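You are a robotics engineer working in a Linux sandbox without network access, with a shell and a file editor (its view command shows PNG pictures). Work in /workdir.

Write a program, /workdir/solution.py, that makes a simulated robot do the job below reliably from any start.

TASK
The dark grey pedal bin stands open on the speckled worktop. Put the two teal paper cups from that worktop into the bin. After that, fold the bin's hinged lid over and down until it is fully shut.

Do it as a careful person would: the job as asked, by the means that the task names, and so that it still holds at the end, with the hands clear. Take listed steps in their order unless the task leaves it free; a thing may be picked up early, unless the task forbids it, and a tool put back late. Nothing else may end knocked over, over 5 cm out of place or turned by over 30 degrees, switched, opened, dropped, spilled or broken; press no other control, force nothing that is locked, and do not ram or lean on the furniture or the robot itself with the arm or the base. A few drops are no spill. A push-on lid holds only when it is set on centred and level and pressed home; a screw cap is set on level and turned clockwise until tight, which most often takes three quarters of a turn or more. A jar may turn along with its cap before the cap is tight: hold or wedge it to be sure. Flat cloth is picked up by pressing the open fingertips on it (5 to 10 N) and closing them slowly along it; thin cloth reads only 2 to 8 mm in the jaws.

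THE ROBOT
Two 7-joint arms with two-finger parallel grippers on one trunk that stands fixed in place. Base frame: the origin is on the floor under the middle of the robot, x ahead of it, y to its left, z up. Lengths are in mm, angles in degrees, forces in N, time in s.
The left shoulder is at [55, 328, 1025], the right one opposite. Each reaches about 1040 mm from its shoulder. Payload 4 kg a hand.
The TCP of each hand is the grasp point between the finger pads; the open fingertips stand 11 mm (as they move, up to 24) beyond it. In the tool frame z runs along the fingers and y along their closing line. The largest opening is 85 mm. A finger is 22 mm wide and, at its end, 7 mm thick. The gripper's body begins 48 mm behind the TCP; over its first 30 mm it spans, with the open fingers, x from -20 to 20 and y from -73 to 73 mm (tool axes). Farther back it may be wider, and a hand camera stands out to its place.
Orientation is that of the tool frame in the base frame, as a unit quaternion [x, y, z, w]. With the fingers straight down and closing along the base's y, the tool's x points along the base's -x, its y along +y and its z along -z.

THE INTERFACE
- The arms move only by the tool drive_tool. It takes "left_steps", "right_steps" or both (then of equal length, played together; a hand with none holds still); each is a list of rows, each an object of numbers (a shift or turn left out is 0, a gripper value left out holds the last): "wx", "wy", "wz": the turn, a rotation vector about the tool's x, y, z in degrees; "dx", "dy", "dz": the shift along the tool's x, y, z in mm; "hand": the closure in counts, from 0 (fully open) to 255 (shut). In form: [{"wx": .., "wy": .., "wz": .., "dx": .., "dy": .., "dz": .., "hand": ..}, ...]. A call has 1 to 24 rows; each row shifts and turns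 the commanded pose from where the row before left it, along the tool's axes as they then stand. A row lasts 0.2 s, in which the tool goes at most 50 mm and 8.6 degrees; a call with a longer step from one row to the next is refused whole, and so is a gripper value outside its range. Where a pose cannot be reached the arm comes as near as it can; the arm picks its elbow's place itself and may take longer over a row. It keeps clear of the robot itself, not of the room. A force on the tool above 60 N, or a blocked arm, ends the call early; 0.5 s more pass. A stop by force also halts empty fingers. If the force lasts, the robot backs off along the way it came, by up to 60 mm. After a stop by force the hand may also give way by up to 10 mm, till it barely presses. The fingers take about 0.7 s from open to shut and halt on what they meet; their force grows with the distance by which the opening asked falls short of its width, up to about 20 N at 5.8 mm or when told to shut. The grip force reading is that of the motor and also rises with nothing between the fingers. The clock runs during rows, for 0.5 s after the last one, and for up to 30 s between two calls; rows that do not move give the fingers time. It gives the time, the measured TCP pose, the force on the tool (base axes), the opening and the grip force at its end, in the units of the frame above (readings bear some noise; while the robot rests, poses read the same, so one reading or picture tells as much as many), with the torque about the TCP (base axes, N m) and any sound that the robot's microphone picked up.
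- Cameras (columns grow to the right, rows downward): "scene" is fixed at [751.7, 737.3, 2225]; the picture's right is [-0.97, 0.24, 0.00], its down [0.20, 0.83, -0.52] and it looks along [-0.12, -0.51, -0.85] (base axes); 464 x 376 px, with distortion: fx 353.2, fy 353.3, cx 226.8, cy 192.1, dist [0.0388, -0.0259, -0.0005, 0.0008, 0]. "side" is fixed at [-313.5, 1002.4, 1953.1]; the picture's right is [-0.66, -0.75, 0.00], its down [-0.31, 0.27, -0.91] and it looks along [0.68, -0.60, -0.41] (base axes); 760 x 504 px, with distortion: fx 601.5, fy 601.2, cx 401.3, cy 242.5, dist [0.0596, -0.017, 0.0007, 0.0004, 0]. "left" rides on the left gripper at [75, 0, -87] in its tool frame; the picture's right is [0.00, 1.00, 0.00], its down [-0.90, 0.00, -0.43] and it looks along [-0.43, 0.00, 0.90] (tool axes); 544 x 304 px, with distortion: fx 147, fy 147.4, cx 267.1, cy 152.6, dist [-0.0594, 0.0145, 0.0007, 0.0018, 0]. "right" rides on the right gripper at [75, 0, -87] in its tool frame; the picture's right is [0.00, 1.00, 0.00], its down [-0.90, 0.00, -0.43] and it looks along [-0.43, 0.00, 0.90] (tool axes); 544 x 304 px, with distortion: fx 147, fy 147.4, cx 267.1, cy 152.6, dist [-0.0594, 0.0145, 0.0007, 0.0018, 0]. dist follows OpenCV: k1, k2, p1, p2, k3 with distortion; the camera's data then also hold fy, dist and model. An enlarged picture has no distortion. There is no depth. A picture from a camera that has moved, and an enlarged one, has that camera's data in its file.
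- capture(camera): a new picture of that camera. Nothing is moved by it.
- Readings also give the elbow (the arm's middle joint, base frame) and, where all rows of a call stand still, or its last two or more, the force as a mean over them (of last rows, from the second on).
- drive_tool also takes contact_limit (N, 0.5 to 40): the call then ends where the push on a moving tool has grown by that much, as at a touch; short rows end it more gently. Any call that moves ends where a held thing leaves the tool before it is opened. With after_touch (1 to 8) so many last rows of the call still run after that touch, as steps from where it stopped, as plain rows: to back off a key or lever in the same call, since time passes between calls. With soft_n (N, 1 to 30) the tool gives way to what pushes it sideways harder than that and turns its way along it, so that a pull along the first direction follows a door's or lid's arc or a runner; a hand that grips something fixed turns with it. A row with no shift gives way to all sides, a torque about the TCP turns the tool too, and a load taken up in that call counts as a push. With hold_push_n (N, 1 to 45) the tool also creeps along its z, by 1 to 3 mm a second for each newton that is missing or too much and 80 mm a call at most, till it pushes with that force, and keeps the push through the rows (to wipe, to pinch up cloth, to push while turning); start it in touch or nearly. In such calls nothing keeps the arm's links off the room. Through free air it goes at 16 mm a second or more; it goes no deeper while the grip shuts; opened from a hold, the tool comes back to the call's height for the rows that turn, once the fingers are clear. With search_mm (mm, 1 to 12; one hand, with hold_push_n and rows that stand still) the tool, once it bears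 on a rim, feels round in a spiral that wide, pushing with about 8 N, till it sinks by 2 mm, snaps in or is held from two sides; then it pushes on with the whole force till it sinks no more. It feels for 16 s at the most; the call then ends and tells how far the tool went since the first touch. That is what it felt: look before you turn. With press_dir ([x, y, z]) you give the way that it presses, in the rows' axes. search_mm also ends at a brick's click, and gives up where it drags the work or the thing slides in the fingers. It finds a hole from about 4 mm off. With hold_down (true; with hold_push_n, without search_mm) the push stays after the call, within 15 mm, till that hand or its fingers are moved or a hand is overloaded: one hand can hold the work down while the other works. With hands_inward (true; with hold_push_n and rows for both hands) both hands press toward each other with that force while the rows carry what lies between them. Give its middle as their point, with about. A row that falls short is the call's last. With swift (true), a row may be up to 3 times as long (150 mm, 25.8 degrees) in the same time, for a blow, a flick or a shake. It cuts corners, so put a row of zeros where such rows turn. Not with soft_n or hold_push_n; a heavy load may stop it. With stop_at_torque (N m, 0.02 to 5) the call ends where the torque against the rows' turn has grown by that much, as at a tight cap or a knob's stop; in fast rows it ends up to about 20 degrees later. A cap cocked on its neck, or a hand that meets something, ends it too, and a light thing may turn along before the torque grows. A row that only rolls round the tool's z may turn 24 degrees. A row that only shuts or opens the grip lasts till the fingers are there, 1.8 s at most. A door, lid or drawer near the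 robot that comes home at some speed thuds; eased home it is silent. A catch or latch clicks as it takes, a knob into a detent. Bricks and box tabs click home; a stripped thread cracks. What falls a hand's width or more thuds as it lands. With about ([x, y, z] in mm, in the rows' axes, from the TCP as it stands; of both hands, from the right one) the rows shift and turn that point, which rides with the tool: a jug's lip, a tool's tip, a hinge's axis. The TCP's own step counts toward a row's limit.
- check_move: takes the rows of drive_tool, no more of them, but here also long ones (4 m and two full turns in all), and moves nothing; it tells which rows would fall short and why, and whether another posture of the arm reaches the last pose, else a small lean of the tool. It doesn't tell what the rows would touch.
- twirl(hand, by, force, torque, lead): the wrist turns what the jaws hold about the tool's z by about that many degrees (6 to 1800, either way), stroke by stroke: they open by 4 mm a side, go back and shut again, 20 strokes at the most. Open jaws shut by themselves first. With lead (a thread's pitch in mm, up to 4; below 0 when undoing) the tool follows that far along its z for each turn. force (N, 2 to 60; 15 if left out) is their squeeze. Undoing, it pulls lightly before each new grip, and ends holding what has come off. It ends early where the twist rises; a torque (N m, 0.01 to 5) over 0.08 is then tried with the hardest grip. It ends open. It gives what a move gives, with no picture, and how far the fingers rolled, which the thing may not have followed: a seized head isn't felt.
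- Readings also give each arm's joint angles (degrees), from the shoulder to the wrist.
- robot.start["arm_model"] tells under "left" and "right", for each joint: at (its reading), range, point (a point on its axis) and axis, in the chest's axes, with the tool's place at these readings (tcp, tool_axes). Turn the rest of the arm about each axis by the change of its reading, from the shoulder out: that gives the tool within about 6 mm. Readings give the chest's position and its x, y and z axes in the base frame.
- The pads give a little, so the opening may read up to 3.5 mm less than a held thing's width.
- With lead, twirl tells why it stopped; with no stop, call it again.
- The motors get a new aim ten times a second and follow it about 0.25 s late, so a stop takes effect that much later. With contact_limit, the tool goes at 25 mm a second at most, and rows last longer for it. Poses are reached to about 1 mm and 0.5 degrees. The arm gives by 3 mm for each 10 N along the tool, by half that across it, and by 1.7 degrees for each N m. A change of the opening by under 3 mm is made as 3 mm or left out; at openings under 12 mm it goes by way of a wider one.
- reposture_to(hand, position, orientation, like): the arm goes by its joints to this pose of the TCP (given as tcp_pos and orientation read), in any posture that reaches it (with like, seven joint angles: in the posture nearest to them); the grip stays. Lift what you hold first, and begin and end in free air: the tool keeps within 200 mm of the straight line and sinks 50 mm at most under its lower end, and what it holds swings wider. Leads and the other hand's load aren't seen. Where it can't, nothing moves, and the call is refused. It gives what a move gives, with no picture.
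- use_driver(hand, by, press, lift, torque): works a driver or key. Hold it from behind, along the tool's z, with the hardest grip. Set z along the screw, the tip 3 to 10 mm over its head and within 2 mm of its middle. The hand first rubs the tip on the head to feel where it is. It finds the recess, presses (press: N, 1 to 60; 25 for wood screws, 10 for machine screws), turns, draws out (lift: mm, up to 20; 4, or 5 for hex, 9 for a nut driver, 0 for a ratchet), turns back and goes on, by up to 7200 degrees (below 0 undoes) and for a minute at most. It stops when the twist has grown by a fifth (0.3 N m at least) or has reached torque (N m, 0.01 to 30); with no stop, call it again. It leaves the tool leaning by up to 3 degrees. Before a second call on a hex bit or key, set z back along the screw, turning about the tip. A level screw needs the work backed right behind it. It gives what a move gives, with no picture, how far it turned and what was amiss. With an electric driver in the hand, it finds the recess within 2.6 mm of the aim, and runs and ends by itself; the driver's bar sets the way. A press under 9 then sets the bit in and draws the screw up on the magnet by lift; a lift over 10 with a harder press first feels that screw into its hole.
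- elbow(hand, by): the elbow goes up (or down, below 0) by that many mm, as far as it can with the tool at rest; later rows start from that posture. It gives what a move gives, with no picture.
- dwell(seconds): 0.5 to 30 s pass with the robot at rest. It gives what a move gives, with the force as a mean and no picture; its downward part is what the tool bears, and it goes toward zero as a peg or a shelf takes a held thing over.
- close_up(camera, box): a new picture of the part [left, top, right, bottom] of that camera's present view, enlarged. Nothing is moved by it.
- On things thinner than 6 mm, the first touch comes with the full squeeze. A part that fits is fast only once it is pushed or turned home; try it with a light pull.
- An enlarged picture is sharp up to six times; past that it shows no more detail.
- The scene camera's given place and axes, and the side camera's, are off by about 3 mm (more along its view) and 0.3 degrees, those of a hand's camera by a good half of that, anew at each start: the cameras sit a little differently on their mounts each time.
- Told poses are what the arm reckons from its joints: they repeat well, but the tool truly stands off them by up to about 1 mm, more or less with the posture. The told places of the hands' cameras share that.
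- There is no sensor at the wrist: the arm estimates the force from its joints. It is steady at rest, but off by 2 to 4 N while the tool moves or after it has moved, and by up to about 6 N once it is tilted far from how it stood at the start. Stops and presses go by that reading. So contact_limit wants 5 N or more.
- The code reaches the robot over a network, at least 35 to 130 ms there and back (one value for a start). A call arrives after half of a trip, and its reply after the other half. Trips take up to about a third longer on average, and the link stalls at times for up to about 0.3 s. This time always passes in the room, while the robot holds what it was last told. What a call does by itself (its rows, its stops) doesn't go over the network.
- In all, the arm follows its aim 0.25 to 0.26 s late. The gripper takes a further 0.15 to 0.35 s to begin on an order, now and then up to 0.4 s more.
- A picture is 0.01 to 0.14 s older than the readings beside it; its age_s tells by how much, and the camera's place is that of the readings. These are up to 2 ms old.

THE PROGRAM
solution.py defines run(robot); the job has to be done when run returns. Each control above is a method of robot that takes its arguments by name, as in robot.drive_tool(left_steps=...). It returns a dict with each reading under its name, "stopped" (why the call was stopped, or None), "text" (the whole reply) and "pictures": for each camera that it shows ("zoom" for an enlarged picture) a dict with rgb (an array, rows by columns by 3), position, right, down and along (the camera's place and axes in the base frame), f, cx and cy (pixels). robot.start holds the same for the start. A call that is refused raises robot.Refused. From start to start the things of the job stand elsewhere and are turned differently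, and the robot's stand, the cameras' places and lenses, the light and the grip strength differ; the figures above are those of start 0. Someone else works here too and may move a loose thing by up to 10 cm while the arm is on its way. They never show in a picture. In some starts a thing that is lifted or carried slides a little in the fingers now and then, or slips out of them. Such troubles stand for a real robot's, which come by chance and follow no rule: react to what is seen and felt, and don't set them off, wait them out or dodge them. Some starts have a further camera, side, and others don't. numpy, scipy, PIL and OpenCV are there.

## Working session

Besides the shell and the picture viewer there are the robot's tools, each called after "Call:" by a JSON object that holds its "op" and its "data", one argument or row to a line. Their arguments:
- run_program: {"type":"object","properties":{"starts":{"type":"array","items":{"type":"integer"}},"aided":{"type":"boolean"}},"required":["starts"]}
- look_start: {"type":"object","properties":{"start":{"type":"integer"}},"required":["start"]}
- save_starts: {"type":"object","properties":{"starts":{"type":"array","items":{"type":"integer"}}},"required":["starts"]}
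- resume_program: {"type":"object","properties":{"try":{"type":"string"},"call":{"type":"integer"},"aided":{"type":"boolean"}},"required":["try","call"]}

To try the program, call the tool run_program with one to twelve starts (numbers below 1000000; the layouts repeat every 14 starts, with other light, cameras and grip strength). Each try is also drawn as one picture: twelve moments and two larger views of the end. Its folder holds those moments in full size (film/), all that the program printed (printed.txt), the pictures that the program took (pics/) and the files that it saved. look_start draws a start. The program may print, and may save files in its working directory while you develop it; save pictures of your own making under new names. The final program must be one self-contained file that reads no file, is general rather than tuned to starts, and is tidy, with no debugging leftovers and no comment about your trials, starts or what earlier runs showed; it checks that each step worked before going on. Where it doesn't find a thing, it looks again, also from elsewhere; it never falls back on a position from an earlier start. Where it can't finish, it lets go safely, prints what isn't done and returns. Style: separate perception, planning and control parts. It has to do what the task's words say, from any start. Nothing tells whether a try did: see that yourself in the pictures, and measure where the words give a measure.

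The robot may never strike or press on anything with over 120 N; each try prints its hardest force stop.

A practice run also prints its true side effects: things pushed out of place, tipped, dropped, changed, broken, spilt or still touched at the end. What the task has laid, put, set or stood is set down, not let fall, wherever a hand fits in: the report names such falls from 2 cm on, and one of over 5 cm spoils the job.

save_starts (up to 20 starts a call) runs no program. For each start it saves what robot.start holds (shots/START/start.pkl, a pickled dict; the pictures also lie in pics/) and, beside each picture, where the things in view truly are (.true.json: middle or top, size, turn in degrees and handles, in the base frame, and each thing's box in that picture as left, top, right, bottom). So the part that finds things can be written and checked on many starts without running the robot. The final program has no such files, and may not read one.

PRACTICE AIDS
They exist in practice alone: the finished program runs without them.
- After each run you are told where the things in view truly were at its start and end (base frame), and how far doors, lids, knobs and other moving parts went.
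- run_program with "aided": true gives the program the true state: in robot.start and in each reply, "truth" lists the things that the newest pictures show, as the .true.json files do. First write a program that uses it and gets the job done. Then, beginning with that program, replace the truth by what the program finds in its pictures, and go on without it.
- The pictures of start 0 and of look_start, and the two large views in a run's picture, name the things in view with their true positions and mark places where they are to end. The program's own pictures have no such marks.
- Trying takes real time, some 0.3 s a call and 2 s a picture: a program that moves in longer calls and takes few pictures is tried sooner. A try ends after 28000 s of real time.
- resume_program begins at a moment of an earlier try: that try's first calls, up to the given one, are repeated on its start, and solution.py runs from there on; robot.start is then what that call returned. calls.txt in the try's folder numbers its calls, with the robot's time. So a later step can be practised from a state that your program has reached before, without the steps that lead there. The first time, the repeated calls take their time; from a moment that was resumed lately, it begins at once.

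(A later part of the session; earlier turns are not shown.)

```bash
cd /workdir && ls src dev && cat src/11*.py src/12_see.py
```

```text
dev:
all.py
base.py
e1.py
e2.py
e3.py
e4.py
e5.py
fake.py
good_036.py
grid.py
grid2.py
grid3.py
io_.py
kin.py
lib.py
m.png
m1.png
m2.png
mk.sh
montage.py
par.sh
res.py
src_before_pinch
sub.py
t_bin.py
t_cup.py
t_fold.py
t_low.py
t_m.py
t_s.py
t_w.py
t_w2.py
t_w3.py
tile.py
top.py
trace.py
v.py
x1.py
x1a.py
x2.py
z.py

src:
00_head.py
10_see.py
12_see.py
20_plan.py
22_plan.py
30_control.py
40_job.py


def fit_held_cup(pictures, load, position, axes):
    """How a held cup sits in the jaws now; it counts as slid or swung only where that fits clearly better."""
    squash = axes @ np.diag([1, 1 if is_pinched(load) else 0.92, 1]) @ axes.T

    def slid(rows):
        swing = Rotation.from_rotvec(rows[..., 2:] * [0, 1, 0], degrees=True)
        return Cup(swing.apply(load.middle) + rows[..., :1] * [1, 0, 0] + rows[..., 1:2] * [0, 0, 1], swing.apply(load.axis))

    def score(rows, reach):
        return cup_score(pictures, slid(rows).carried_by(position, axes), reach, squash) - np.abs(rows) @ [0.004, 0.004, 0.003]

    rows = np.array(list(itertools.product(range(-12, 13, 4), range(-8, 25, 4), range(-40, 41, 8))), float)
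    fits = []
    for row in [np.zeros(3), *peaks(score(rows, 3), rows, 12, 3)]:
        for reach in (3, 1.5):
            row, value = climb(lambda rows: score(rows, reach), row, [reach / 2, reach / 2, reach], 2)
        fits.append((row, value))
    row, value = max(fits, key=lambda fit: fit[1])
    return slid(row) if value > max(0.5, score(np.zeros((1, 3)), 1.5)[0] + 0.15) else load


def at_pixels(mask, pixels):
    return ndimage.map_coordinates(mask, [pixels[..., 1], pixels[..., 0]], order=0) > 0


def covers_cup(picture, cup, pixels):
    """Which pixels show a cup."""
    front = np.cross(cup.axis, [0.6, 0.8, 0.01])
    radial = AROUND[:, :1] * unit(front) + AROUND[:, 1:2] * unit(np.cross(cup.axis, front))
    points = np.concatenate([cup.middle + side * (CUP_HALF + 5) * cup.axis + (radius + 9) * radial
                             for side, radius in ((1, CUP_LIP), (-1, CUP_FOOT))])
    mask = np.zeros((picture.height, picture.width), np.uint8)
    cv2.fillConvexPoly(mask, cv2.convexHull(np.round(picture.project(points)[0]).astype(np.int32)), 1)
    return at_pixels(mask, pixels)


def grain_round(picture, cups, bin_):
    """How grainy a picture shows the surface right round some cups."""
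    ring = np.concatenate([at_height(cup.middle, WORKTOP_Z) + radius * AROUND for cup in cups for radius in (60, 75)])
    pixels, seen = picture.project(ring)
    seen &= ~hidden_by_bin(ring, picture.position, bin_) & ~np.any([covers_cup(picture, cup, pixels) for cup in cups], 0)
    return np.percentile(picture.sample("grain", pixels[seen]), 65) if seen.sum() > 15 else 0.0


class Worktop:
    """Where the speckled worktop is bare, and how high other things on it may stand."""

    CELL = 10.0

    def __init__(self, pictures, bin_, cups):
        self.cells = level_grid(np.arange(200, 1300, self.CELL), np.arange(-1100, 1100, self.CELL), WORKTOP_Z)
        voxels = self.cells[:, :, None] + np.arange(16)[:, None] * self.CELL * UP
        seen, clear = np.zeros((2, *voxels.shape[:-1]), int)
        for picture in pictures:
            usual = grain_round(picture, cups, bin_)
            if usual > SPECKLED:
                speckled = cv2.medianBlur((picture.plane("grain") > max(0.4 * usual, 0.8 * SPECKLED)).astype(np.uint8), 9)
                pixels, inside = picture.project(voxels)
                inside[inside] = ~hidden_by_bin(voxels[inside], picture.position, bin_)
                shown = pixels[inside]
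                seen += inside
                clear[inside] += np.any([at_pixels(speckled, shown), *(covers_cup(picture, cup, shown) for cup in cups)], 0)
        from_bin = np.linalg.norm(self.cells[..., :2] - bin_.xy, axis=-1)
        under_cups = np.any([np.linalg.norm(self.cells[..., :2] - cup.middle[:2], axis=-1) < 30 for cup in cups], 0)
        parts, _ = ndimage.label(ndimage.binary_opening(clear[..., 0] > 0.6 * seen[..., 0], iterations=2) | under_cups)
        self.bare = np.isin(parts, parts[under_cups])
        extent = np.zeros(self.bare.shape, np.uint8)
        corners = np.argwhere(self.bare | (from_bin < BIN_OUTER))[:, ::-1]
        cv2.fillConvexPoly(extent, cv2.convexHull(corners.astype(np.int32)), 1)
        self.insets = self.CELL * (ndimage.distance_transform_edt(extent) - ndimage.distance_transform_edt(1 - extent))
        standing = np.logical_and.accumulate((seen > 0) & (clear == 0), axis=-1) & ((self.insets > 25) & (from_bin > BIN_OUTER + 12))[..., None]
        standing = ndimage.binary_opening(standing, np.ones((2, 2, 2)))
        standing[0, 0, 0] = True
        self.distances = self.CELL * ndimage.distance_transform_edt(~standing)

    def lookup(self, table, points):
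        index = (points[..., :table.ndim] - self.cells[0, 0, :table.ndim]) / self.CELL
        return ndimage.map_coordinates(table, np.moveaxis(index[None], -1, 0), order=1, mode="nearest")[0]

    def free_points(self):
        """Places with room to stand a cup."""
        return self.cells[ndimage.distance_transform_edt(self.bare) * self.CELL >= 50][:, :2]

    def inset(self, points):
        """How far places lie inside the worktop's edge."""
        return self.lookup(self.insets, points)

    def clutter(self, points):
        """How far points are from the other things on the worktop."""
        return self.lookup(self.distances, points) + np.maximum(points[..., 2] - WORKTOP_Z - 15 * self.CELL, 0)


class Eyes:
    """Takes the pictures and makes out the things in them."""

    def __init__(self, robot):
        self.robot = robot
        self.cameras = [camera for camera in (*HANDS, "scene", "side") if camera in robot.start["pictures"]]

    def views(self, cameras=None):
        return [Picture(self.robot.capture(camera=camera)["pictures"][camera], camera) for camera in cameras or self.cameras]

    def close_ups(self, views, point, radius, bin_=None, most=3):
        """Enlarged pictures round a point, from the nearest views in which the bin does not hide it."""
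        views = [view for view in views if view.box_round(point, radius) and not (bin_ and hidden_by_bin(point, view.position, bin_))]
        views.sort(key=lambda view: np.linalg.norm(view.position - point))
        return [Picture(self.robot.close_up(camera=view.camera, box=view.box_round(point, radius))["pictures"]["zoom"], view.camera)
                for view in views[:most]]

    def cups(self, views, bin_):
        """The cups on the worktop, and the close-ups that showed them."""
        spots = [spot for view in views for spot in teal_places(view) if np.linalg.norm(spot[0][:2] - bin_.xy) > BIN_OUTER + 10]
        support = [sum(min(area, 1500) for other, area in spots if np.linalg.norm(other - place) < 50) for place, _ in spots]
        fits, pictures = [], []
        for place in peaks(support, np.array([place for place, _ in spots]), 55, 5) if spots else ():
            zooms = self.close_ups(views, place, 170, bin_)
            cup, score = fit_cup(zooms, place, 32) if zooms else (None, 0)
            if (score > CUP_SEEN and is_teal_cup(zooms, cup) and any(grain_round(zoom, [cup], bin_) > SPECKLED for zoom in zooms)
                    and all(np.linalg.norm(cup.middle - other.middle) > 45 for other, _ in fits)):
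                fits.append((cup, score))
                pictures += zooms
        return [cup for cup, _ in sorted(fits, key=lambda fit: -fit[1])], pictures

    def cups_in_bin(self, camera, bin_):
        """The cups on the bin's floor, as a camera above it shows them."""
        zooms = self.close_ups(self.views([camera]), at_height(bin_.xy, BIN_FLOOR_Z + CUP_HALF), 130)
        cups = []
        while zooms and len(cups) < CUP_COUNT:
            cup, score = fit_cup(zooms, bin_.xy, 88, BIN_FLOOR_Z, cups)
            if score < CUP_SEEN:
                break
            cups.append(cup)
        return cups

cat: 'src/11*.py': No such file or directory
```

```bash
cd /workdir && cat src/20_plan.py
```

```text
# ======================================================================================
# Planning: the arm as a chain of balls, the room as distances, paths by least squares
# ======================================================================================

OPEN_WIDTH = 85.0
PINCH_WIDTH = 30.0  # the jaws' opening before they shut on a cup's wall
HAND_CAMERA = np.array([75.0, 0.0, -87.0])  # in the tool frame
CHANCE = np.random.default_rng(0)
SLEEVE, FINGER, LOAD = 1, 2, 3  # kinds of ball besides the arm's own (0)


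def fingertip(width):
    """How far the fingertips stand beyond the TCP."""
    return np.interp(width, [0, 30, 60, OPEN_WIDTH], [24.5, 23.5, 18.5, 11.0])


def is_pinched(load):
    """Whether a cup, given in the tool frame, is held by its wall rather than across."""
    return abs(load.middle[1]) > 15


def loose_width(load):
    """The opening at which the jaws go round a cup without touching it."""
    return PINCH_WIDTH if is_pinched(load) else OPEN_WIDTH


def hand_balls(width, load):
    """Rows of x, y, z, radius and kind that cover the hand, in the tool frame."""
    tip, pad = fingertip(width), width / 2 + 7
    knuckle = np.interp(width, [0, OPEN_WIDTH], [34, 58])
    body = [(0, 0, z, 38.5) for z in range(-128, -265, -19)]
    body += [(0, -18, -80, 24), (0, 18, -80, 24), (82, 0, -104, 19), (52, 0, -118, 14),
             (-40, -8, -100, 16), (-40, 8, -100, 16), (-40, 0, -114, 18), (45, 0, -180, 20)]
    body += [(61, y, -156, 17) for y in (-32, 0, 32)]
    fingers = []
    for side in (-1, 1):
        body += [(0, side * 53, -86, 17), (0, side * (knuckle + 53) / 2, tip - 81, 17),
                 (0, side * knuckle, tip - 60, 17), (0, side * (pad + 1), tip - 47, 14)]
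        fingers += [(x, side * pad, tip - back, 7.5) for x in (-4.5, 4.5) for back in (6, 18, 31)]
    rows = [(*b, SLEEVE) for b in body] + [(*b, FINGER) for b in fingers]
    if load is not None:
        rows += [(*(load.middle + s * load.axis), r, LOAD) for s, r in ((-18, 29), (2, 32), (22, 36))]
    return np.array(rows, float)


class Arm:
    """Kinematics of one arm; every method takes any stack of postures."""

    def __init__(self, start, name):
        model = start["arm_model"][name]
        chest, axes = np.array(start["chest position"]), np.array(start["chest axes"]).T
        self.name = name
        self.zero = np.array(model["at"])
        self.low, self.high = np.array(model["range"]).T
        self.points = np.array(model["point"]) @ axes.T + chest
        self.axes = unit(np.array(model["axis"]) @ axes.T)
        self.skews = np.cross(np.eye(3), self.axes[:, None])
        self.tcp = axes @ model["tcp"] + chest
        self.tool_axes = Rotation.from_matrix(axes @ np.array(model["tool_axes"]).T).as_matrix()
        self.shoulder, elbow, wrist = self.points[[1, 3, 5]]
        self.span = np.linalg.norm(elbow - self.shoulder) + np.linalg.norm(wrist - elbow)
        self.hand_length = np.linalg.norm(self.tcp - wrist)
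        balls = [(2, self.shoulder + (elbow - self.shoulder) * f, 54) for f in (0.3, 0.5, 0.7, 0.85)]
        balls += [(2, elbow, 70)]
        balls += [(3, elbow + (wrist - elbow) * f, r) for f, r in ((0.2, 56), (0.36, 47), (0.5, 41), (0.62, 39))]
        for side in (-1, 1):
            wide = side * self.axes[5]
            balls += [(4, wrist + unit(elbow - wrist) * d + wide * w, 37) for d, w in ((88, 3), (58, 8), (29, 15), (0, 19))]
            balls += [(5, wrist + unit(self.tcp - wrist) * 26 + wide * 14, 37)]
        self.ball_links, self.ball_points, self.ball_radii = map(np.array, zip(*balls))

    def links(self, q):
        """Rotation and shift of each link from the model's posture."""
        a = np.radians(q - self.zero)[..., None, None]
        steps = np.eye(3) + np.sin(a) * self.skews + (1 - np.cos(a)) * (self.skews @ self.skews)
        offsets = self.points - np.einsum("...jab,jb->...ja", steps, self.points)
        rotations, shifts = [steps[..., 0, :, :]], [offsets[..., 0, :]]
        for j in range(1, 7):
            shifts.append(shifts[-1] + np.einsum("...ab,...b->...a", rotations[-1], offsets[..., j, :]))
            rotations.append(rotations[-1] @ steps[..., j, :, :])
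        return np.stack(rotations, -3), np.stack(shifts, -2)

    def tool(self, q, links=None):
        rotations, shifts = links or self.links(q)
        return rotations[..., 6, :, :] @ self.tcp + shifts[..., 6, :], rotations[..., 6, :, :] @ self.tool_axes

    def elbow(self, q):
        rotations, shifts = self.links(q)
        return rotations[..., 2, :, :] @ self.points[3] + shifts[..., 2, :]

    def jacobian(self, q):
        """The tool's pose and its rates per radian, with shifts in units of 300 mm."""
        rotations, shifts = links = self.links(q)
        position, axes = self.tool(q, links)
        joint_axes = np.einsum("...jab,jb->...ja", rotations, self.axes)
        joint_points = np.einsum("...jab,jb->...ja", rotations, self.points) + shifts
        linear = np.cross(joint_axes, position[..., None, :] - joint_points) / 300
        return position, axes, np.swapaxes(np.concatenate([linear, joint_axes], -1), -1, -2)

    def solve(self, q, position, axes, rounds=40):
        """Postures for tool poses by least joint motion from q, and whether they got there."""
        q = np.array(np.broadcast_arrays(q, position[..., :1])[0], float)
        for _ in range(rounds):
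            now, now_axes, jacobian = self.jacobian(q)
            twist = Rotation.from_matrix((axes @ np.swapaxes(now_axes, -1, -2)).reshape(-1, 3, 3)).as_rotvec()
            error = np.concatenate([(position - now) / 300, twist.reshape(now.shape)], -1)
            miss = np.linalg.norm(error, axis=-1)
            if miss.max() < 2e-4:
                break
            gram = jacobian @ np.swapaxes(jacobian, -1, -2) + (1e-4 + 0.02 * miss[..., None, None] ** 2) * np.eye(6)
            step = np.degrees(np.einsum("...ij,...i->...j", jacobian, np.linalg.solve(gram, error[..., None])[..., 0]))
            step *= np.minimum(1, 25 / np.maximum(np.abs(step).max(-1, keepdims=True), 1e-9))
            q = np.clip(q + step, self.low + 4, self.high - 4)
        return q, miss < 3e-3

    def seeds(self, position, axes):
        """Rough elbow-up postures for tool poses, one per swivel and way of folding the shoulder."""
        wrist = position - axes[..., 2] * self.hand_length
        bearing = azimuth_of(wrist - self.shoulder)[..., None] * self.axes[0, 2]
        patterns = np.array([[-150, -35, -40, 60, -20, 75, 0], [-120, -35, -80, 60, -45, 75, 0],
                             [-30, 35, -140, 60, 20, 75, 0], [30, 35, 140, 60, -20, 75, 0],
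                             [150, -35, 40, 60, 20, 75, 0]], float)
        q = np.array(np.broadcast_arrays(patterns, bearing[..., None])[0])
        q[..., 0] = np.clip(q[..., 0] + bearing, self.low[0] + 10, self.high[0] - 10)
        now = self.tool(q)[1]
        wanted = axes[..., None, :, 0]
        roll = np.degrees(np.arctan2(dot(wanted, now[..., 1]), dot(wanted, now[..., 0])))
        q[..., 6] = np.clip(roll * np.sign(self.axes[6] @ self.tool_axes[:, 2]), -165, 165)
        return q

    def postures(self, position, axes):
        """Several postures for each tool pose, and which of them reach it."""
        return self.solve(self.seeds(position, axes), position[..., None, :], axes[..., None, :, :])

    def strain(self, q):
        """By how many degrees a posture is uncomfortably near each joint's ends and each singularity."""
        ends = np.minimum(q - self.low, self.high - q) - [18, 18, 18, 18, 22, 26, 22]
        singular = np.hypot(q[..., [1, 5]], np.abs(q[..., [2, 4]]) - 90) - 35
        return np.maximum(0, -np.concatenate([ends, singular], -1))


class Body:
    """An arm with its hand at some opening and, maybe, a cup in it."""

    def __init__(self, arm, width=OPEN_WIDTH, load=None):
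        self.arm, self.load = arm, load
        hand = hand_balls(width, load)
        self.offsets = hand[:, :3]
        self.radii = np.r_[arm.ball_radii, hand[:, 3]]
        self.kinds = np.r_[np.zeros(len(arm.ball_radii)), hand[:, 4]]

    def place(self, q):
        """The balls' middles, and the tool's position and axes."""
        arm = self.arm
        rotations, shifts = links = arm.links(q)
        position, axes = arm.tool(q, links)
        limbs = np.einsum("...jab,jb->...ja", rotations[..., arm.ball_links, :, :], arm.ball_points)
        hand = position[..., None, :] + self.offsets @ np.swapaxes(axes, -1, -2)
        return np.concatenate([limbs + shifts[..., arm.ball_links, :], hand], -2), position, axes


def corner(a, b):
    """Signed distance to the region where both of two square-set distances are negative."""
    return np.hypot(np.maximum(a, 0), np.maximum(b, 0)) + np.minimum(np.maximum(a, b), 0)


def lid_distance(points, bin_, angle=None):
    out, across, up = (dot(points - bin_.pivot, v[..., None, :]) for v in bin_.lid_axes(angle))
    radius = np.hypot(out - LID_RADIUS, across)
    disc = corner(radius - LID_RADIUS, np.maximum(LID_UNDERSIDE - up, up - np.interp(radius, *LID_DOME)))
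    plan = corner(np.abs(across) - TAB_HALF_WIDTH, np.abs(out - TAB_END + 20) - 20)
    return np.minimum(disc, corner(plan, np.abs(up - 2) - 4))


def cup_distance(points, cup):
    along = (points - cup.middle) @ cup.axis
    radius = np.sqrt(np.maximum(dot(points - cup.middle, points - cup.middle) - along ** 2, 0))
    return corner(radius - cup_radius(along) - 2, np.abs(along) - CUP_HALF)


@dataclass
class Room:
    """All that an arm has to keep clear of."""
    bin: Bin = None
    cups: list = field(default_factory=list)
    clutter: object = None  # maps points to their distance from things on the worktop
    other_arm: tuple = None  # middles and radii of its balls

    def bin_gaps(self, body, points, hollow=False):
        radius = np.linalg.norm(points[..., :2] - self.bin.xy, axis=-1)
        wall = np.maximum(radius - BIN_OUTER, BIN_INNER - radius) if hollow else radius - BIN_OUTER
        hinge = np.clip((points - self.bin.pivot) @ heading(self.bin.hinge + 90), -30, 30)
        block = np.linalg.norm(points - self.bin.lid_point(0, hinge, 0) + 3 * UP, axis=-1) - 14
        return np.minimum(corner(wall, points[..., 2] - BIN_RIM_Z), block) - body.radii

    def robot_gaps(self, body, points):
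        gaps = corner(points[..., 0] + np.where(body.kinds > 0, -90, 40), np.abs(points[..., 1]) - np.where(body.kinds > 0, 400, 140))
        if self.other_arm is not None:
            middles, radii = self.other_arm
            squares = dot(points, points)[..., None] - 2 * points @ middles.T + dot(middles, middles)
            gaps = np.minimum(gaps, (np.sqrt(np.maximum(squares, 0)) - radii).min(-1) - 25)
        return gaps - body.radii

    def gaps(self, body, points, hollow=False):
        """Each ball's clearance from each kind of obstacle, side by side."""
        floor = BIN_FLOOR_Z if hollow else WORKTOP_Z
        gaps = [np.where(body.kinds == LOAD, 999, points[..., 2] - floor - body.radii), self.robot_gaps(body, points)]
        if self.bin is not None:
            gaps += [self.bin_gaps(body, points, hollow), lid_distance(points, self.bin) - body.radii]
        if self.cups:
            gaps.append(np.min([cup_distance(points, cup) for cup in self.cups], 0) - body.radii)
        if self.clutter is not None and not hollow:
            gaps.append(self.clutter(points) - body.radii)
        return np.concatenate(gaps, -1)

    def clearance(self, body, q, hollow=False):
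        return self.gaps(body, body.place(q)[0], hollow).min(-1)


def shortfall(value, wanted):
    return np.maximum(0, wanted - value)


def between(path, step=2.0):
    """A joint path with postures put in so that no joint moves more than a step at a time."""
    parts = [np.linspace(a, b, int(np.abs(b - a).max() / step) + 2)[1:] for a, b in zip(path, path[1:])]
    return np.concatenate([path[:1], *parts])


def relax(arm, path, residuals, pinned=False, tension=0.1, swivel=0.0, rounds=40):
    """Least squares over a joint path: residuals at each posture, plus smoothness.

    swivel penalises motion that leaves the tool in place, which rows cannot command.
    Gives the path and its cost.
    """
    count = len(path)
    first = np.kron(np.diff(np.eye(count), axis=0), np.eye(7))
    second = np.kron(np.diff(np.eye(count), 2, axis=0), np.eye(7))
    smooth = tension ** 2 * (first.T @ first + 4 * second.T @ second)
    free = slice(7, -7) if pinned else slice(None)
    nudges = np.vstack([np.zeros(7), 0.02 * np.eye(7)])[:, None]

    def stiffness(q):
        if not swivel:
            return smooth
        idle = np.linalg.svd(arm.jacobian((q[1:] + q[:-1]) / 2)[2])[2][:, -1]
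        drift = swivel * np.einsum("kj,kjn->kn", idle, first.reshape(count - 1, 7, -1))
        return smooth + drift.T @ drift

    def cost(q, matrix):
        return (residuals(q) ** 2).sum() + q.ravel() @ matrix @ q.ravel()

    damping, value = 0.05, np.inf
    for _ in range(rounds):
        matrix = stiffness(path)
        probes = residuals(path + nudges)
        slopes = np.moveaxis(probes[1:] - probes[0], 0, 1) / 0.02
        normal = matrix.copy()
        for k, block in enumerate(slopes @ np.swapaxes(slopes, 1, 2)):
            normal[7 * k:7 * k + 7, 7 * k:7 * k + 7] += block
        gradient = np.einsum("kjr,kr->kj", slopes, probes[0]).ravel() + matrix @ path.ravel()
        before = value = (probes[0] ** 2).sum() + path.ravel() @ matrix @ path.ravel()
        for _ in range(8):
            step = np.zeros(7 * count)
            step[free] = np.linalg.solve((normal + damping * np.eye(7 * count))[free, free], -gradient[free])
            trial = np.clip(path + step.reshape(-1, 7), arm.low, arm.high)
            trial_cost = cost(trial, matrix)
            if trial_cost < before:
                path, value, damping = trial, trial_cost, damping / 3
                break
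            damping = max(damping * 5, 0.01)
        if before - value < 1e-3 * before:
            break
    return path, value


def plan_transfer(body, room, start, goal, home, over_worktop=None):
    """A clear joint path between two postures, or None. A load is kept level and over the worktop."""
    arm = body.arm
    ends = room.gaps(body, body.place(np.array([start, goal]))[0])
    share = np.linspace(0, 1, 25)[:, None]
    wanted = np.minimum(45, np.minimum(ends[0] + 200 * share, ends[1] + 200 * share[::-1]))
    needed = np.minimum(18, ends.min(0) - 4)

    def residuals(q):
        points, position, axes = body.place(q)
        gaps = room.gaps(body, points)
        parts = [0.3 * shortfall(gaps, wanted), shortfall(gaps, wanted - 18), 0.2 * arm.strain(q)]
        if body.load is not None:
            parts.append(0.2 * shortfall(60, angle_between(axes[..., 2], -UP) - 15)[..., None])
            parts.append(0.04 * np.clip(60 - over_worktop(position), 0, 250)[..., None])
        return np.concatenate(parts, -1)

    def bent(bends):
        """Paths that leave the straight one by so much at a third and at two thirds of the way."""
        weights = np.maximum(0, 1 - np.abs(3 * share - [1, 2]))
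        return np.clip(start + share * (goal - start) + weights @ bends, arm.low + 10, arm.high - 10)

    def guesses():
        yield bent(np.zeros((2, 7)))
        for toward_home in (0.0, 0.4, 0.8) * 2:
            bends, spread = np.tile(toward_home * (home - (start + goal) / 2), (2, 1)), 16.0
            for _ in range(4):
                trials = bends + spread * (CHANCE.normal(size=(50, 1, 7)) + 0.6 * CHANCE.normal(size=(50, 2, 7)))
                paths = bent(trials)
                costs = (residuals(paths) ** 2).sum((1, 2)) + 0.06 * (np.diff(paths, axis=1) ** 2).sum((1, 2))
                bends, spread = trials[np.argsort(costs)[:5]].mean(0), 0.7 * spread
            yield bent(bends)

    for path in guesses():
        path[[0, -1]] = start, goal
        path, _ = relax(arm, path, residuals, pinned=True, tension=0.25)
        if (room.gaps(body, body.place(between(path))[0]) >= needed).all():
            return path
    return None


@dataclass
class Lowering:
    """A joint path that takes a held cup from above the bin's mouth to its floor."""
    path: np.ndarray
    cost: float
    clearance: float
    fall: float
    tilt: float

    @property
    def good(self):
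        return self.clearance > 10 and self.fall < 8 and self.tilt < 29

    @property
    def possible(self):
        return self.clearance > 4 and self.fall < 18


def resting_tilt(axis_z):
    """The angle between a cup's axis and the nearest way it can rest."""
    angle = np.degrees(np.arccos(np.clip(axis_z, -1, 1)))
    return np.minimum(np.minimum(angle, 180 - angle), np.abs(angle - 90 + CUP_LEAN))


def plan_lowering(arm, load, room, leave_room, guess=None):
    """The best way found to set a held cup on the bin's floor; leave_room keeps it off the middle."""
    body = Body(arm, loose_width(load), load)
    bin_ = room.bin
    front = -heading(bin_.hinge)[:2]
    heights = np.linspace(BIN_RIM_Z + 35, BIN_FLOOR_Z + 2, 21)
    last = np.arange(len(heights)) == len(heights) - 1

    def cup_state(position, axes):
        middle, axis_z = position + axes @ load.middle, axes[..., 2, :] @ load.axis
        return middle[..., 2] - cup_drop(axis_z) - heights, middle[..., :2] - bin_.xy, resting_tilt(axis_z)

    def residuals(q):
        points, position, axes = body.place(q)
        high, place, tilt = cup_state(position, axes)
        offset = np.linalg.norm(place, axis=-1)
        from_bar = np.linalg.norm(place - np.clip(place @ front, *PEDAL_BAR)[..., None] * front, axis=-1)
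        gaps = room.gaps(body, points, hollow=True)
        task = [np.where(high < 0, 3, 0.8) * high, 0.3 * shortfall(60, offset),
                last * shortfall(offset, 44 * leave_room),
                last * 0.5 * shortfall(from_bar, 40), last * 0.45 * shortfall(6, tilt)]
        return np.concatenate([0.12 * shortfall(gaps, 26), 0.7 * shortfall(gaps, 15), 0.12 * arm.strain(q),
                               0.5 * shortfall(q[..., 3:4], 16), np.stack(task, -1)], -1)

    def polish(path, rounds):
        path, cost = relax(arm, path, residuals, tension=0.16, swivel=1.0, rounds=rounds)
        high, _, tilt = cup_state(*arm.tool(path))
        clearance = room.clearance(body, between(path, 1.0), True).min()
        return Lowering(path, cost + 2 * shortfall(clearance, 13) ** 2, clearance, high[-1] + 2, tilt[-1])

    guesses = [guess] if guess is not None else lowering_guesses(body, room, heights, residuals)
    drafts = sorted((polish(path, 8) for path in guesses), key=lambda plan: plan.cost)
    return min((polish(plan.path, 60) for plan in drafts[:4]), key=lambda plan: plan.cost, default=None)


def lowering_guesses(body, room, heights, residuals):
    """First paths to improve on: for each side of the floor and roll of the hand, the best posture."""
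    arm, load = body.arm, body.load
    bearing = azimuth_of(room.bin.mouth - arm.shoulder)
    depth = np.linspace(0, 1, len(heights))
    positions, frames = [], []
    for roll, side, low_lean in ((0, 0, 20), (0, 180, 5), (0, 90, 12), (0, -90, 12), (70, 90, 12),
                                 (-70, -90, 12), (180, 0, 12), (130, 45, 12), (-130, -45, 12)):
        axes = np.array([leaning_tool(bearing, lean) @ turn(UP, roll) for lean in np.interp(depth, [0, 0.5, 1], [48, 20, low_lean])])
        middles = at_height(room.bin.xy, 0) + np.outer(40 * depth ** 2, heading(bearing + side))
        middles[:, 2] = heights + cup_drop(axes[:, 2] @ load.axis)
        positions.append(middles - axes @ load.middle)
        frames.append(axes)
    positions, frames = np.array(positions), np.array(frames)
    steps = [arm.postures(positions[:, -1], frames[:, -1])[0]]
    for k in range(len(heights) - 2, -1, -1):
        steps.append(arm.solve(steps[-1], positions[:, k, None], frames[:, k, None], rounds=8)[0])
    paths = np.stack(steps[::-1], -2)
    costs = (residuals(paths) ** 2).sum((-1, -2)) + 0.05 * (np.diff(paths, axis=-2) ** 2).sum((-1, -2))
    return [options[np.argmin(cost)] for options, cost in zip(paths, costs)]
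```

```bash
cd /workdir && cat src/22_plan.py src/30_control.py
```

```text
@dataclass
class Reach:
    """A tool pose, and the posture from which a straight move gets there."""
    arm: Arm
    hover: np.ndarray
    position: np.ndarray
    axes: np.ndarray
    back: np.ndarray  # from the pose to the hovering place
    cost: float


def best_reach(body, room, positions, frames, backs, costs, near):
    """The candidate pose with the clearest straight approach and the easiest posture, or None."""
    arm = body.arm
    positions, backs = (np.broadcast_to(v, frames.shape[:-1]) for v in (positions, backs))
    wrists = np.stack([positions, positions + backs]) - frames[..., 2] * arm.hand_length
    within = np.flatnonzero(np.linalg.norm(wrists - arm.shoulder, axis=-1).max(0) < arm.span - 5)
    if not len(within):
        return None
    q, reached = arm.postures(positions[within], frames[within])
    index = within[np.nonzero(reached)[0]]
    if not len(index):
        return None
    steps, fine = [q[reached]], True
    for share in (0.25, 0.5, 0.75, 1.0):
        q, reached = arm.solve(steps[-1], positions[index] + share * backs[index], frames[index], rounds=10)
        steps.append(q)
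        fine = fine & reached
    paths = np.stack(steps, 1)
    points = body.place(paths)[0]
    gaps = replace(room, clutter=None).gaps(body, points)
    cost = (np.broadcast_to(costs, len(frames))[index] + 0.03 * shortfall(gaps.min(1), 30).max(-1) ** 2
            + 0.002 * (shortfall(gaps.min(1), 40) ** 2).sum(-1) + 0.05 * (arm.strain(paths).max(1) ** 2).sum(-1)
            + 0.03 * np.abs(paths[:, -1] - near).sum(-1))
    if room.clutter is not None:
        cost += 0.05 * shortfall((room.clutter(points) - body.radii)[..., body.kinds != LOAD].min((1, 2)), 20) ** 2
    cost[~fine | (gaps.min((1, 2)) < 5) | (paths[..., 3].min(1) < 12)] = np.inf
    best = np.argmin(cost)
    k = index[best]
    return Reach(arm, paths[best, -1], positions[k], frames[k], backs[k], cost[best]) if cost[best] < np.inf else None


def plan_lookout(body, room, y, near):
    """A pose near the trunk, at about some y, from which the hand's camera overlooks the worktop."""
    shifts = np.array([0, 70, 150]) * np.sign(y)
    positions = np.array([[395 - 0.2 * abs(shift), y + shift, 1400] for shift in shifts])
    frames = np.array([leaning_tool(-0.045 * position[1], 55) for position in positions])
    return best_reach(body, replace(room, clutter=None), positions, frames, 0 * UP, 0.15 * np.abs(shifts), near)


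def plan_peek(body, room, near):
    """A pose from which the hand's camera looks down into the bin."""
    bearing = azimuth_of(room.bin.mouth - body.arm.shoulder)
    options = np.array(list(itertools.product((-30, 0, 30), (30, 40, 50), (150, 190))), float)
    frames = np.array([leaning_tool(bearing + swing, lean) for swing, lean, _ in options])
    positions = room.bin.mouth + options[:, 2:] * UP - frames @ HAND_CAMERA
    return best_reach(body, replace(room, clutter=None), positions, frames, 0 * UP, 0.3 * np.abs(options[:, 1] - 40), near)


# By the fingers' lean: how far they go into the cup, and how far behind and beside its axis they cross the rim.
PINCH_SHAPE = ([0, 20, 45, 60], [30, 28, 21, 14], [0, 4, 3.5, -3], [32, 31.5, 30, 30])


def lift_for(frames):
    """The way up and back from a grasp."""
    return 110 * unit(4 * UP - frames[..., 2])


def pinches(cup, bearing, lean, side):
    """Tool poses, with their costs, that take a standing cup by its wall; it then hangs to one side of the jaws."""
    insertion, behind, radius = (np.interp(abs(lean), PINCH_SHAPE[0], values) for values in PINCH_SHAPE[1:])
    for swing in range(-180, 180, 20) if abs(lean) < 15 else range(-75, 76, 15):
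        axes = leaning_tool(bearing + swing, abs(lean), lean >= 0)
        outward = side * axes[:, 1]
        axes = turn(np.cross(UP, outward), CUP_TAPER) @ axes
        on_rim = cup.middle + CUP_HALF * UP + radius * outward - behind * heading(bearing + swing)
        yield on_rim + (insertion - fingertip(0)) * axes[:, 2], axes, 0.15 * abs(abs(lean) - 15) + 0.02 * abs(swing)


def spans(cup, bearing, lean):
    """Tool poses, with their costs, that take a lying or upturned cup across its body."""
    if cup.lying:
        for way, skew in itertools.product((0, 180), (0, -12, 12, -22, 22)):
            level = heading(azimuth_of(cup.axis) + way)
            axes = turn(level, skew) @ leaning_tool(azimuth_of(level), abs(lean), lean >= 0)
            yield cup.middle + 8 * cup.axis + 4 * UP, axes, 0.15 * abs(abs(lean) - 35) + 0.5 * abs(skew) + 3 * (way == 0)
    else:
        for swing in range(-180, 180, 20) if abs(lean) < 15 else range(-75, 76, 15):
            yield cup.middle + (CUP_HALF - 18) * UP, leaning_tool(bearing + swing, abs(lean), lean >= 0), 0.1 * abs(lean) + 0.02 * abs(swing)


def plan_grasp(arm, room, cup, near, leans, sides=(-1, 1)):
    """The best grasp of a cup, or None. A lean below zero has the camera behind the fingers."""
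    bearing = azimuth_of(cup.middle - arm.shoulder)
    if cup.axis[2] > 0.7:
        options = [pose for lean in leans for side in sides for pose in pinches(cup, bearing, lean, side)]
    else:
        options = [pose for lean in leans for pose in spans(cup, bearing, lean)]
    positions, frames, costs = map(np.array, zip(*options))
    return best_reach(Body(arm), room, positions, frames, lift_for(frames), costs, near)


def plan_put_down(arm, room, load, spot, near):
    """A pose that rests a held cup on the worktop at a spot, standing if the grip allows it."""
    lying = np.sin(np.radians(CUP_LEAN)) * UP + np.cos(np.radians(CUP_LEAN)) * heading(0.0)
    frames, positions, costs = [], [], []
    for axis, cost in ((UP, 0), (-UP, 15), (lying, 60)):
        aim = [-UP if axis is lying else heading(90.0), np.array([0.0, 0, 1]) if axis is lying else np.array([0.0, 1, 0])]
        frame = Rotation.align_vectors([axis, aim[0]], [load.axis, aim[1]], [np.inf, 1])[0].as_matrix()
        for swing in range(0, 360, 15):
            frames.append(turn(UP, swing) @ frame)
            positions.append(at_height(spot, WORKTOP_Z + cup_drop(axis[2]) + 1.5) - frames[-1] @ load.middle)
            costs.append(cost)
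    frames = np.array(frames)
    return best_reach(Body(arm, loose_width(load), load), room, np.array(positions), frames, lift_for(frames), costs, near)


@dataclass
class Route:
    """How a cup is to go on: into the bin, or to a spot on the worktop from where it can."""
    grasp: Reach
    lowering: Lowering = None
    spot: np.ndarray = None


class RoutePlanner:
    """Finds routes for cups while the bin and what is in it stay as they are."""

    DIRECT_LEANS = (5, 18, 30, 40, 50)
    FETCH_LEANS = (0, 20, 30, 40, 50, 60, -20, -35, -50)

    def __init__(self, arms, homes, bin_room, leave_room):
        self.arms, self.homes, self.bin_room, self.leave_room = arms, homes, bin_room, leave_room
        self.lowerings = {}
        distance = {name: np.linalg.norm(bin_room.bin.xy - arm.shoulder[:2]) for name, arm in arms.items()}
        self.fillers = sorted((name for name in arms if distance[name] < max(720, min(distance.values()) + 1)), key=distance.get)

    def lowering(self, grasp, cup):
        load = cup.seen_from(grasp.position, grasp.axes)
        key = (grasp.arm.name, *np.round(load.middle), *np.round(20 * load.axis))
        if key not in self.lowerings:
            self.lowerings[key] = plan_lowering(grasp.arm, load, self.bin_room, self.leave_room)
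        return self.lowerings[key]

    def direct(self, cup, rooms, postures):
        """The best route with one grasp, and its cost."""
        best = None, np.inf
        for name, lean, side in itertools.product(self.fillers, self.DIRECT_LEANS, (-1, 1)):
            grasp = plan_grasp(self.arms[name], rooms[name], cup, postures[name], [lean], [side])
            lowering = grasp and self.lowering(grasp, cup)
            if lowering and lowering.possible:
                cost = grasp.cost + 0.3 * lowering.cost + 40 * (not lowering.good)
                best = min(best, (Route(grasp, lowering), cost), key=lambda option: option[1])
        return best

    def spots(self, cup, arm, room, worktop, count):
        """Free spots of the worktop, in an arm's reach, that promise an easy grasp to an arm that can fill the bin."""
        points = worktop.free_points()
        inset = worktop.inset(points)
        span = np.min([np.linalg.norm(points - self.arms[name].shoulder[:2], axis=-1) for name in self.fillers], 0)
        cost = (0.5 * shortfall(660, span) + 0.3 * shortfall(span, 480) + 0.7 * shortfall(inset, 110)
                + 0.7 * shortfall(np.linalg.norm(points - room.bin.xy, axis=-1), 280)
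                + 0.1 * np.linalg.norm(points - cup.middle[:2], axis=-1)
                + 2.0 * shortfall(max(780, np.linalg.norm((cup.middle - arm.shoulder)[:2])), np.linalg.norm(points - arm.shoulder[:2], axis=-1)))
        cost[(inset < 50) | (np.linalg.norm(points - room.bin.xy, axis=-1) < 190)] = np.inf
        for other in room.cups:
            cost[np.linalg.norm(points - other.middle[:2], axis=-1) < 105] = np.inf
        for _ in range(count):
            if not len(points) or cost.min() == np.inf:
                return
            spot = points[np.argmin(cost)]
            cost[np.linalg.norm(points - spot, axis=-1) < 25] = np.inf
            yield spot

    def relay(self, cup, rooms, postures, worktop):
        """The best route by way of a spot on the worktop, and its cost."""
        best = None, np.inf
        for name in HANDS:
            grasp = plan_grasp(self.arms[name], rooms[name], cup, postures[name], self.FETCH_LEANS)
            for spot in self.spots(cup, grasp.arm, rooms[name], worktop, 10) if grasp else ():
                put = plan_put_down(grasp.arm, rooms[name], cup.seen_from(grasp.position, grasp.axes), spot, grasp.hover)
                cost = 30 + 0.4 * shortfall(worktop.inset(spot), 90) + 0.5 * (grasp.cost + put.cost) if put else np.inf
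                if cost + 12 < best[1]:
                    cost += self.direct(Cup(at_height(spot, WORKTOP_Z + CUP_HALF), UP), rooms, self.homes)[1]
                    best = min(best, (Route(grasp, spot=spot), cost), key=lambda option: option[1])
        return best

    def route(self, cup, rooms, postures, worktop, may_relay):
        direct = self.direct(cup, rooms, postures)
        if direct[0] and (direct[1] < 55 or not may_relay):
            return direct[0]
        return min(direct, self.relay(cup, rooms, postures, worktop), key=lambda option: option[1])[0]


CAGE_WIDTH = 46.0  # the jaws stand this far open round the lid's edge
CAGE_OVERLAP = 23.0  # and the fingertips this far inside it
PRESS_CORNER = np.array([-10.0, 0.0, 23.5])  # the shut fingertips' lower corner, in the tool frame
PRESS_GAP = 25.0


@dataclass
class Folding:
    """A joint path that slips the jaws over the lid's edge, leads it down and draws them off."""
    arm: Arm
    path: np.ndarray
    cost: float


def plan_folding(arms, rooms):
    """The best way found to lead the lid down, or None."""
    drafts = [draft for name in HANDS for around in (0, -30, 30, -55, 55, -80, 80)
              for draft in folding_drafts(arms[name], rooms[name], around)]
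    plans = [polish() for _, polish in sorted(drafts, key=lambda draft: draft[0])[:8]]
    return min(filter(None, plans), key=lambda plan: plan.cost, default=None)


def folding_drafts(arm, room, around):
    """Rough paths for one place on the lid's edge, each with its cost and a way to polish it."""
    bin_ = room.bin
    body = Body(arm, CAGE_WIDTH)
    ahead = fingertip(CAGE_WIDTH) - 10
    radial = np.array([np.cos(np.radians(around)), np.sin(np.radians(around))])
    inset = LID_RADIUS - CAGE_OVERLAP + 10
    lowest = np.degrees(np.arcsin((BIN_RIM_Z + 22 + CAGE_WIDTH / 2 - HINGE_Z - 6) / (LID_RADIUS + inset * radial[0])))
    first = max(bin_.lid, lowest + 1)
    angles = np.r_[first, first, np.linspace(first, lowest, 14), lowest, lowest]
    radii = inset + np.r_[80, 40, np.zeros(14), 30, 65]
    targets = bin_.lid_point(LID_RADIUS + radii * radial[0], radii * radial[1], 6, angles)
    out, across, normal = bin_.lid_axes(angles)
    inward = -(radial[0] * out + radial[1] * across)
    slack = np.interp(angles, [lowest, 45], [2, 14])
    bare = replace(room, bin=None)

    def faults(q):
        points, position, axes = body.place(q)
        skew = 90 - np.abs(angle_between(axes[..., 1], normal) - 90)
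        lid = np.where(body.kinds == FINGER, 99, lid_distance(points, bin_, angles) - body.radii)
        return (position + ahead * axes[..., 2] - targets, skew - slack, angle_between(axes[..., 2], inward) - 20,
                lid, room.bin_gaps(body, points), bare.gaps(body, points))

    def residuals(q):
        miss, skew, slant, lid, rim, rest = faults(q)
        turns = np.stack([0.4 * shortfall(0, skew), 0.15 * shortfall(0, slant)], -1)
        return np.concatenate([2 * miss, turns, 0.3 * shortfall(lid, np.where(body.kinds, 14, 40)), 0.3 * shortfall(rest, 40),
                               0.7 * shortfall(rim, np.where(body.kinds, 7, 30)), 0.12 * arm.strain(q)], -1)

    def polish(path):
        path, cost = relax(arm, path, residuals, tension=0.1, swivel=0.8, rounds=60)
        miss, skew, slant, lid, rim, rest = faults(path)
        sound = (np.abs(miss).max() < 3 and skew.max() < 16 and slant.max() < 35
                 and min(lid.min(), rim.min(), rest.min() - 10) > 2 and path[:, 3].min() > 10)
        return Folding(arm, path, cost + 0.3 * abs(around)) if sound else None

    frames = []
    for slant, skew, flip in itertools.product((-40, -15, 15, 40), (-0.5, 0, 0.5), (-1, 1)):
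        along = inward * np.cos(np.radians(slant)) + np.cross(normal, inward) * np.sin(np.radians(slant))
        frames.append(tool_frame(along + skew * normal * (angles - lowest)[:, None] / LID_OPEN, flip * normal))
    frames = np.array(frames)
    positions = targets - ahead * frames[..., 2]
    middle = len(angles) // 2
    steps = {middle: arm.postures(positions[:, middle], frames[:, middle])[0]}
    for k in [*range(middle + 1, len(angles)), *range(middle - 1, -1, -1)]:
        steps[k] = arm.solve(steps[k - np.sign(k - middle)], positions[:, k, None], frames[:, k, None], rounds=6)[0]
    paths = np.stack([steps[k] for k in range(len(angles))], -2).reshape(-1, len(angles), 7)
    costs = (residuals(paths) ** 2).sum((-1, -2)) + 0.02 * (np.diff(paths, axis=-2) ** 2).sum((-1, -2))
    for k in np.argsort(costs)[:3]:
        path, cost = relax(arm, paths[k], residuals, tension=0.1, swivel=0.8, rounds=6)
        yield cost + 0.3 * abs(around), lambda path=path: polish(path)


def plan_press(arm, room, near):
    """A pose with the shut fingertips a little over the front of the shut lid's dome."""
    bin_ = replace(room.bin, lid=0.0)
    point = bin_.lid_point(LID_RADIUS + 40, 0, np.interp(40, *LID_DOME) + PRESS_GAP)
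    bearing = azimuth_of(point - arm.shoulder)
    options = list(itertools.product((-40, -20, 0, 20, 40), (40, 50, 60, 68)))
    frames = np.array([leaning_tool(bearing + swing, lean) for swing, lean in options])
    positions = point - frames @ PRESS_CORNER
    return best_reach(Body(arm, 0.0), replace(room, bin=bin_), positions, frames, 50 * UP, [0.2 * lean for _, lean in options], near)


# ======================================================================================
# Control: moves of one hand, each checked against the readings
# ======================================================================================

GRIP_FORCE = 2.5  # across a cup, which gives
THINNEST_WALL = 2.0  # shut jaws that read less are empty
TOUCH = 12.0


class Trouble(Exception):
    """A step did not go as planned."""


class Stopped(Trouble):
    """The robot ended a move early."""


class Hand:
    """One arm of the robot, with its latest readings."""

    def __init__(self, robot, name):
        self.robot, self.name = robot, name
        self.arm = Arm(robot.start, name)
        self.load = None  # the cup in its fingers, in the tool frame
        self.trail = []  # the poses by which it came here from free air
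        self.read(robot.start)

    def read(self, reply):
        self.q = np.array(reply[f"{self.name}_joint angles"], float)
        self.position = np.array(reply[f"{self.name}_tcp_pos"], float)
        self.axes = Rotation.from_quat(reply[f"{self.name}_orientation"]).as_matrix()
        self.width = reply[f"{self.name}_gripper_width"]
        self.squeeze = reply[f"{self.name}_grasp_force"]
        if reply["stopped"]:
            raise Stopped(f"the {self.name} arm stopped: {reply['stopped']}")

    @property
    def body(self):
        return Body(self.arm, min(self.width, OPEN_WIDTH), self.load)

    @property
    def held_cup(self):
        return self.load.carried_by(self.position, self.axes)

    def order(self, control, **arguments):
        try:
            self.read(getattr(self.robot, control)(**arguments))
        except self.robot.Refused as refusal:
            raise Trouble(f"the {self.name} arm refused a move: {refusal}") from refusal

    def drive(self, rows, **options):
        for first in range(0, len(rows), 24):
            self.order("drive_tool", **{f"{self.name}_steps": rows[first:first + 24]}, **options)

    def open_to(self, width):
        if abs(width - self.width) > 1:
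            self.drive([{"hand": int(np.clip(round(3 * (OPEN_WIDTH - width)), 0, 255))}])

    def grip(self, load):
        """Shut on a cup, given in the tool frame; tell whether it is held."""
        if is_pinched(load):
            self.open_to(0.0)
            return self.width > THINNEST_WALL
        diameter = 2 * cup_radius(-load.middle @ load.axis)
        for width in np.arange(min(diameter, self.width - 3.5), diameter - 16, -3.5):
            with contextlib.suppress(Stopped):
                self.open_to(width)
            if self.settled_squeeze() > GRIP_FORCE:
                return True
        return False

    def settled_squeeze(self):
        """The grip force once the jaws have come to rest."""
        for _ in range(4):
            width, squeeze = self.width, self.squeeze
            with contextlib.suppress(Stopped):
                self.order("dwell", seconds=0.5)
            if abs(self.width - width) < 0.7 and abs(self.squeeze - squeeze) < 1.2:
                break
        return (squeeze + self.squeeze) / 2

    def still_holds(self):
        """Whether the load is still there, with a slackened grip across it made good."""
        if is_pinched(self.load):
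            return self.width > THINNEST_WALL
        return self.settled_squeeze() > 0.6 * GRIP_FORCE or self.grip(self.load)

    def glide(self, positions, frames=None, pace=15.0, touch=None):
        """Move the tool in straight lines through poses, pace mm a row; stop at a touch of so many N."""
        positions = np.reshape(positions, (-1, 3))
        frames = np.broadcast_to(self.axes if frames is None else frames, (len(positions), 3, 3))
        rows, here, axes = [], self.position, self.axes
        for position, frame in zip(positions, frames):
            twist = Rotation.from_matrix(axes.T @ frame).as_rotvec(degrees=True)
            count = int(max(np.linalg.norm(position - here) / pace, np.linalg.norm(twist) / (0.25 * pace))) + 1
            for _ in range(count):
                values = [*((position - here) @ axes / count), *(twist / count)]
                rows.append(dict(zip(("dx", "dy", "dz", "wx", "wy", "wz"), map(float, values))))
                axes = axes @ Rotation.from_rotvec(twist / count, degrees=True).as_matrix()
            here = position
        self.drive(rows, **({"contact_limit": touch} if touch else {}))
        if np.linalg.norm(self.position - positions[-1]) > (8 if touch else 20):
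            raise Trouble(f"the {self.name} hand fell short of its aim")

    def feel_toward(self, positions, frames=None, touch=TOUCH):
        """Glide slowly into a tight place and remember the way."""
        positions = np.reshape(positions, (-1, 3))
        frames = np.broadcast_to(self.axes if frames is None else frames, (len(positions), 3, 3))
        self.trail = [*(self.trail or [(self.position, self.axes)]), *zip(positions, frames)]
        self.glide(positions, frames, pace=5.0, touch=touch)

    def set_down(self, positions, frames):
        """Lower the load along poses; it may touch down a little before the last."""
        try:
            self.feel_toward(positions, frames)
        except Trouble:
            if np.linalg.norm(self.position - self.trail[-1][0]) > 12:
                raise

    def let_go(self):
        """Open the jaws, and tell where the cup was."""
        cup, width, self.load = self.held_cup, loose_width(self.load), None
        self.open_to(width)
        return cup

    def back_out(self):
        """Go back along the remembered way."""
        if self.trail:
            positions, frames = map(np.array, zip(*self.trail))
            legs = np.diff(positions, axis=0)
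            shares = np.clip(dot(self.position - positions[:-1], legs) / (dot(legs, legs) + 1e-6), 0, 1)
            misses = np.linalg.norm(positions[:-1] + shares[:, None] * legs - self.position, axis=-1)
            self.glide(positions[np.argmin(misses)::-1], frames[np.argmin(misses)::-1], pace=9.0)
            self.trail = []

    def follow(self, path):
        """Go along a joint path through free air, in hops that stay close to it."""
        tools = self.arm.tool(path)[0]
        here = 0
        while here < len(path) - 1:
            ahead = here + 1
            while ahead + 1 < len(path):
                direct = self.arm.tool(np.linspace(path[here], path[ahead + 1], ahead + 2 - here))[0]
                if np.abs(path[ahead + 1] - path[here]).max() > 28 or np.abs(direct - tools[here:ahead + 2]).max() > 8:
                    break
                ahead += 1
            self.hop(path[ahead])
            here = ahead

    def hop(self, q):
        """Take a nearby posture by the joints. Where the robot chooses another, ask again, then set the elbow."""
        position, axes = self.arm.tool(q)
        for attempt in range(3):
            if attempt == 2 and np.abs(self.q - q).max() < 45:
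                self.order("elbow", hand=self.name, by=float(self.arm.elbow(q)[2] - self.arm.elbow(self.q)[2]))
            else:
                self.order("reposture_to", hand=self.name, position=position.tolist(), like=q.tolist(),
                           orientation=Rotation.from_matrix(axes).as_quat().tolist())
            if np.linalg.norm(self.arm.elbow(self.q) - self.arm.elbow(q)) < 35 and np.abs(self.q - q).max() < 40:
                return
        raise Trouble(f"the {self.name} arm took another posture than planned")
```

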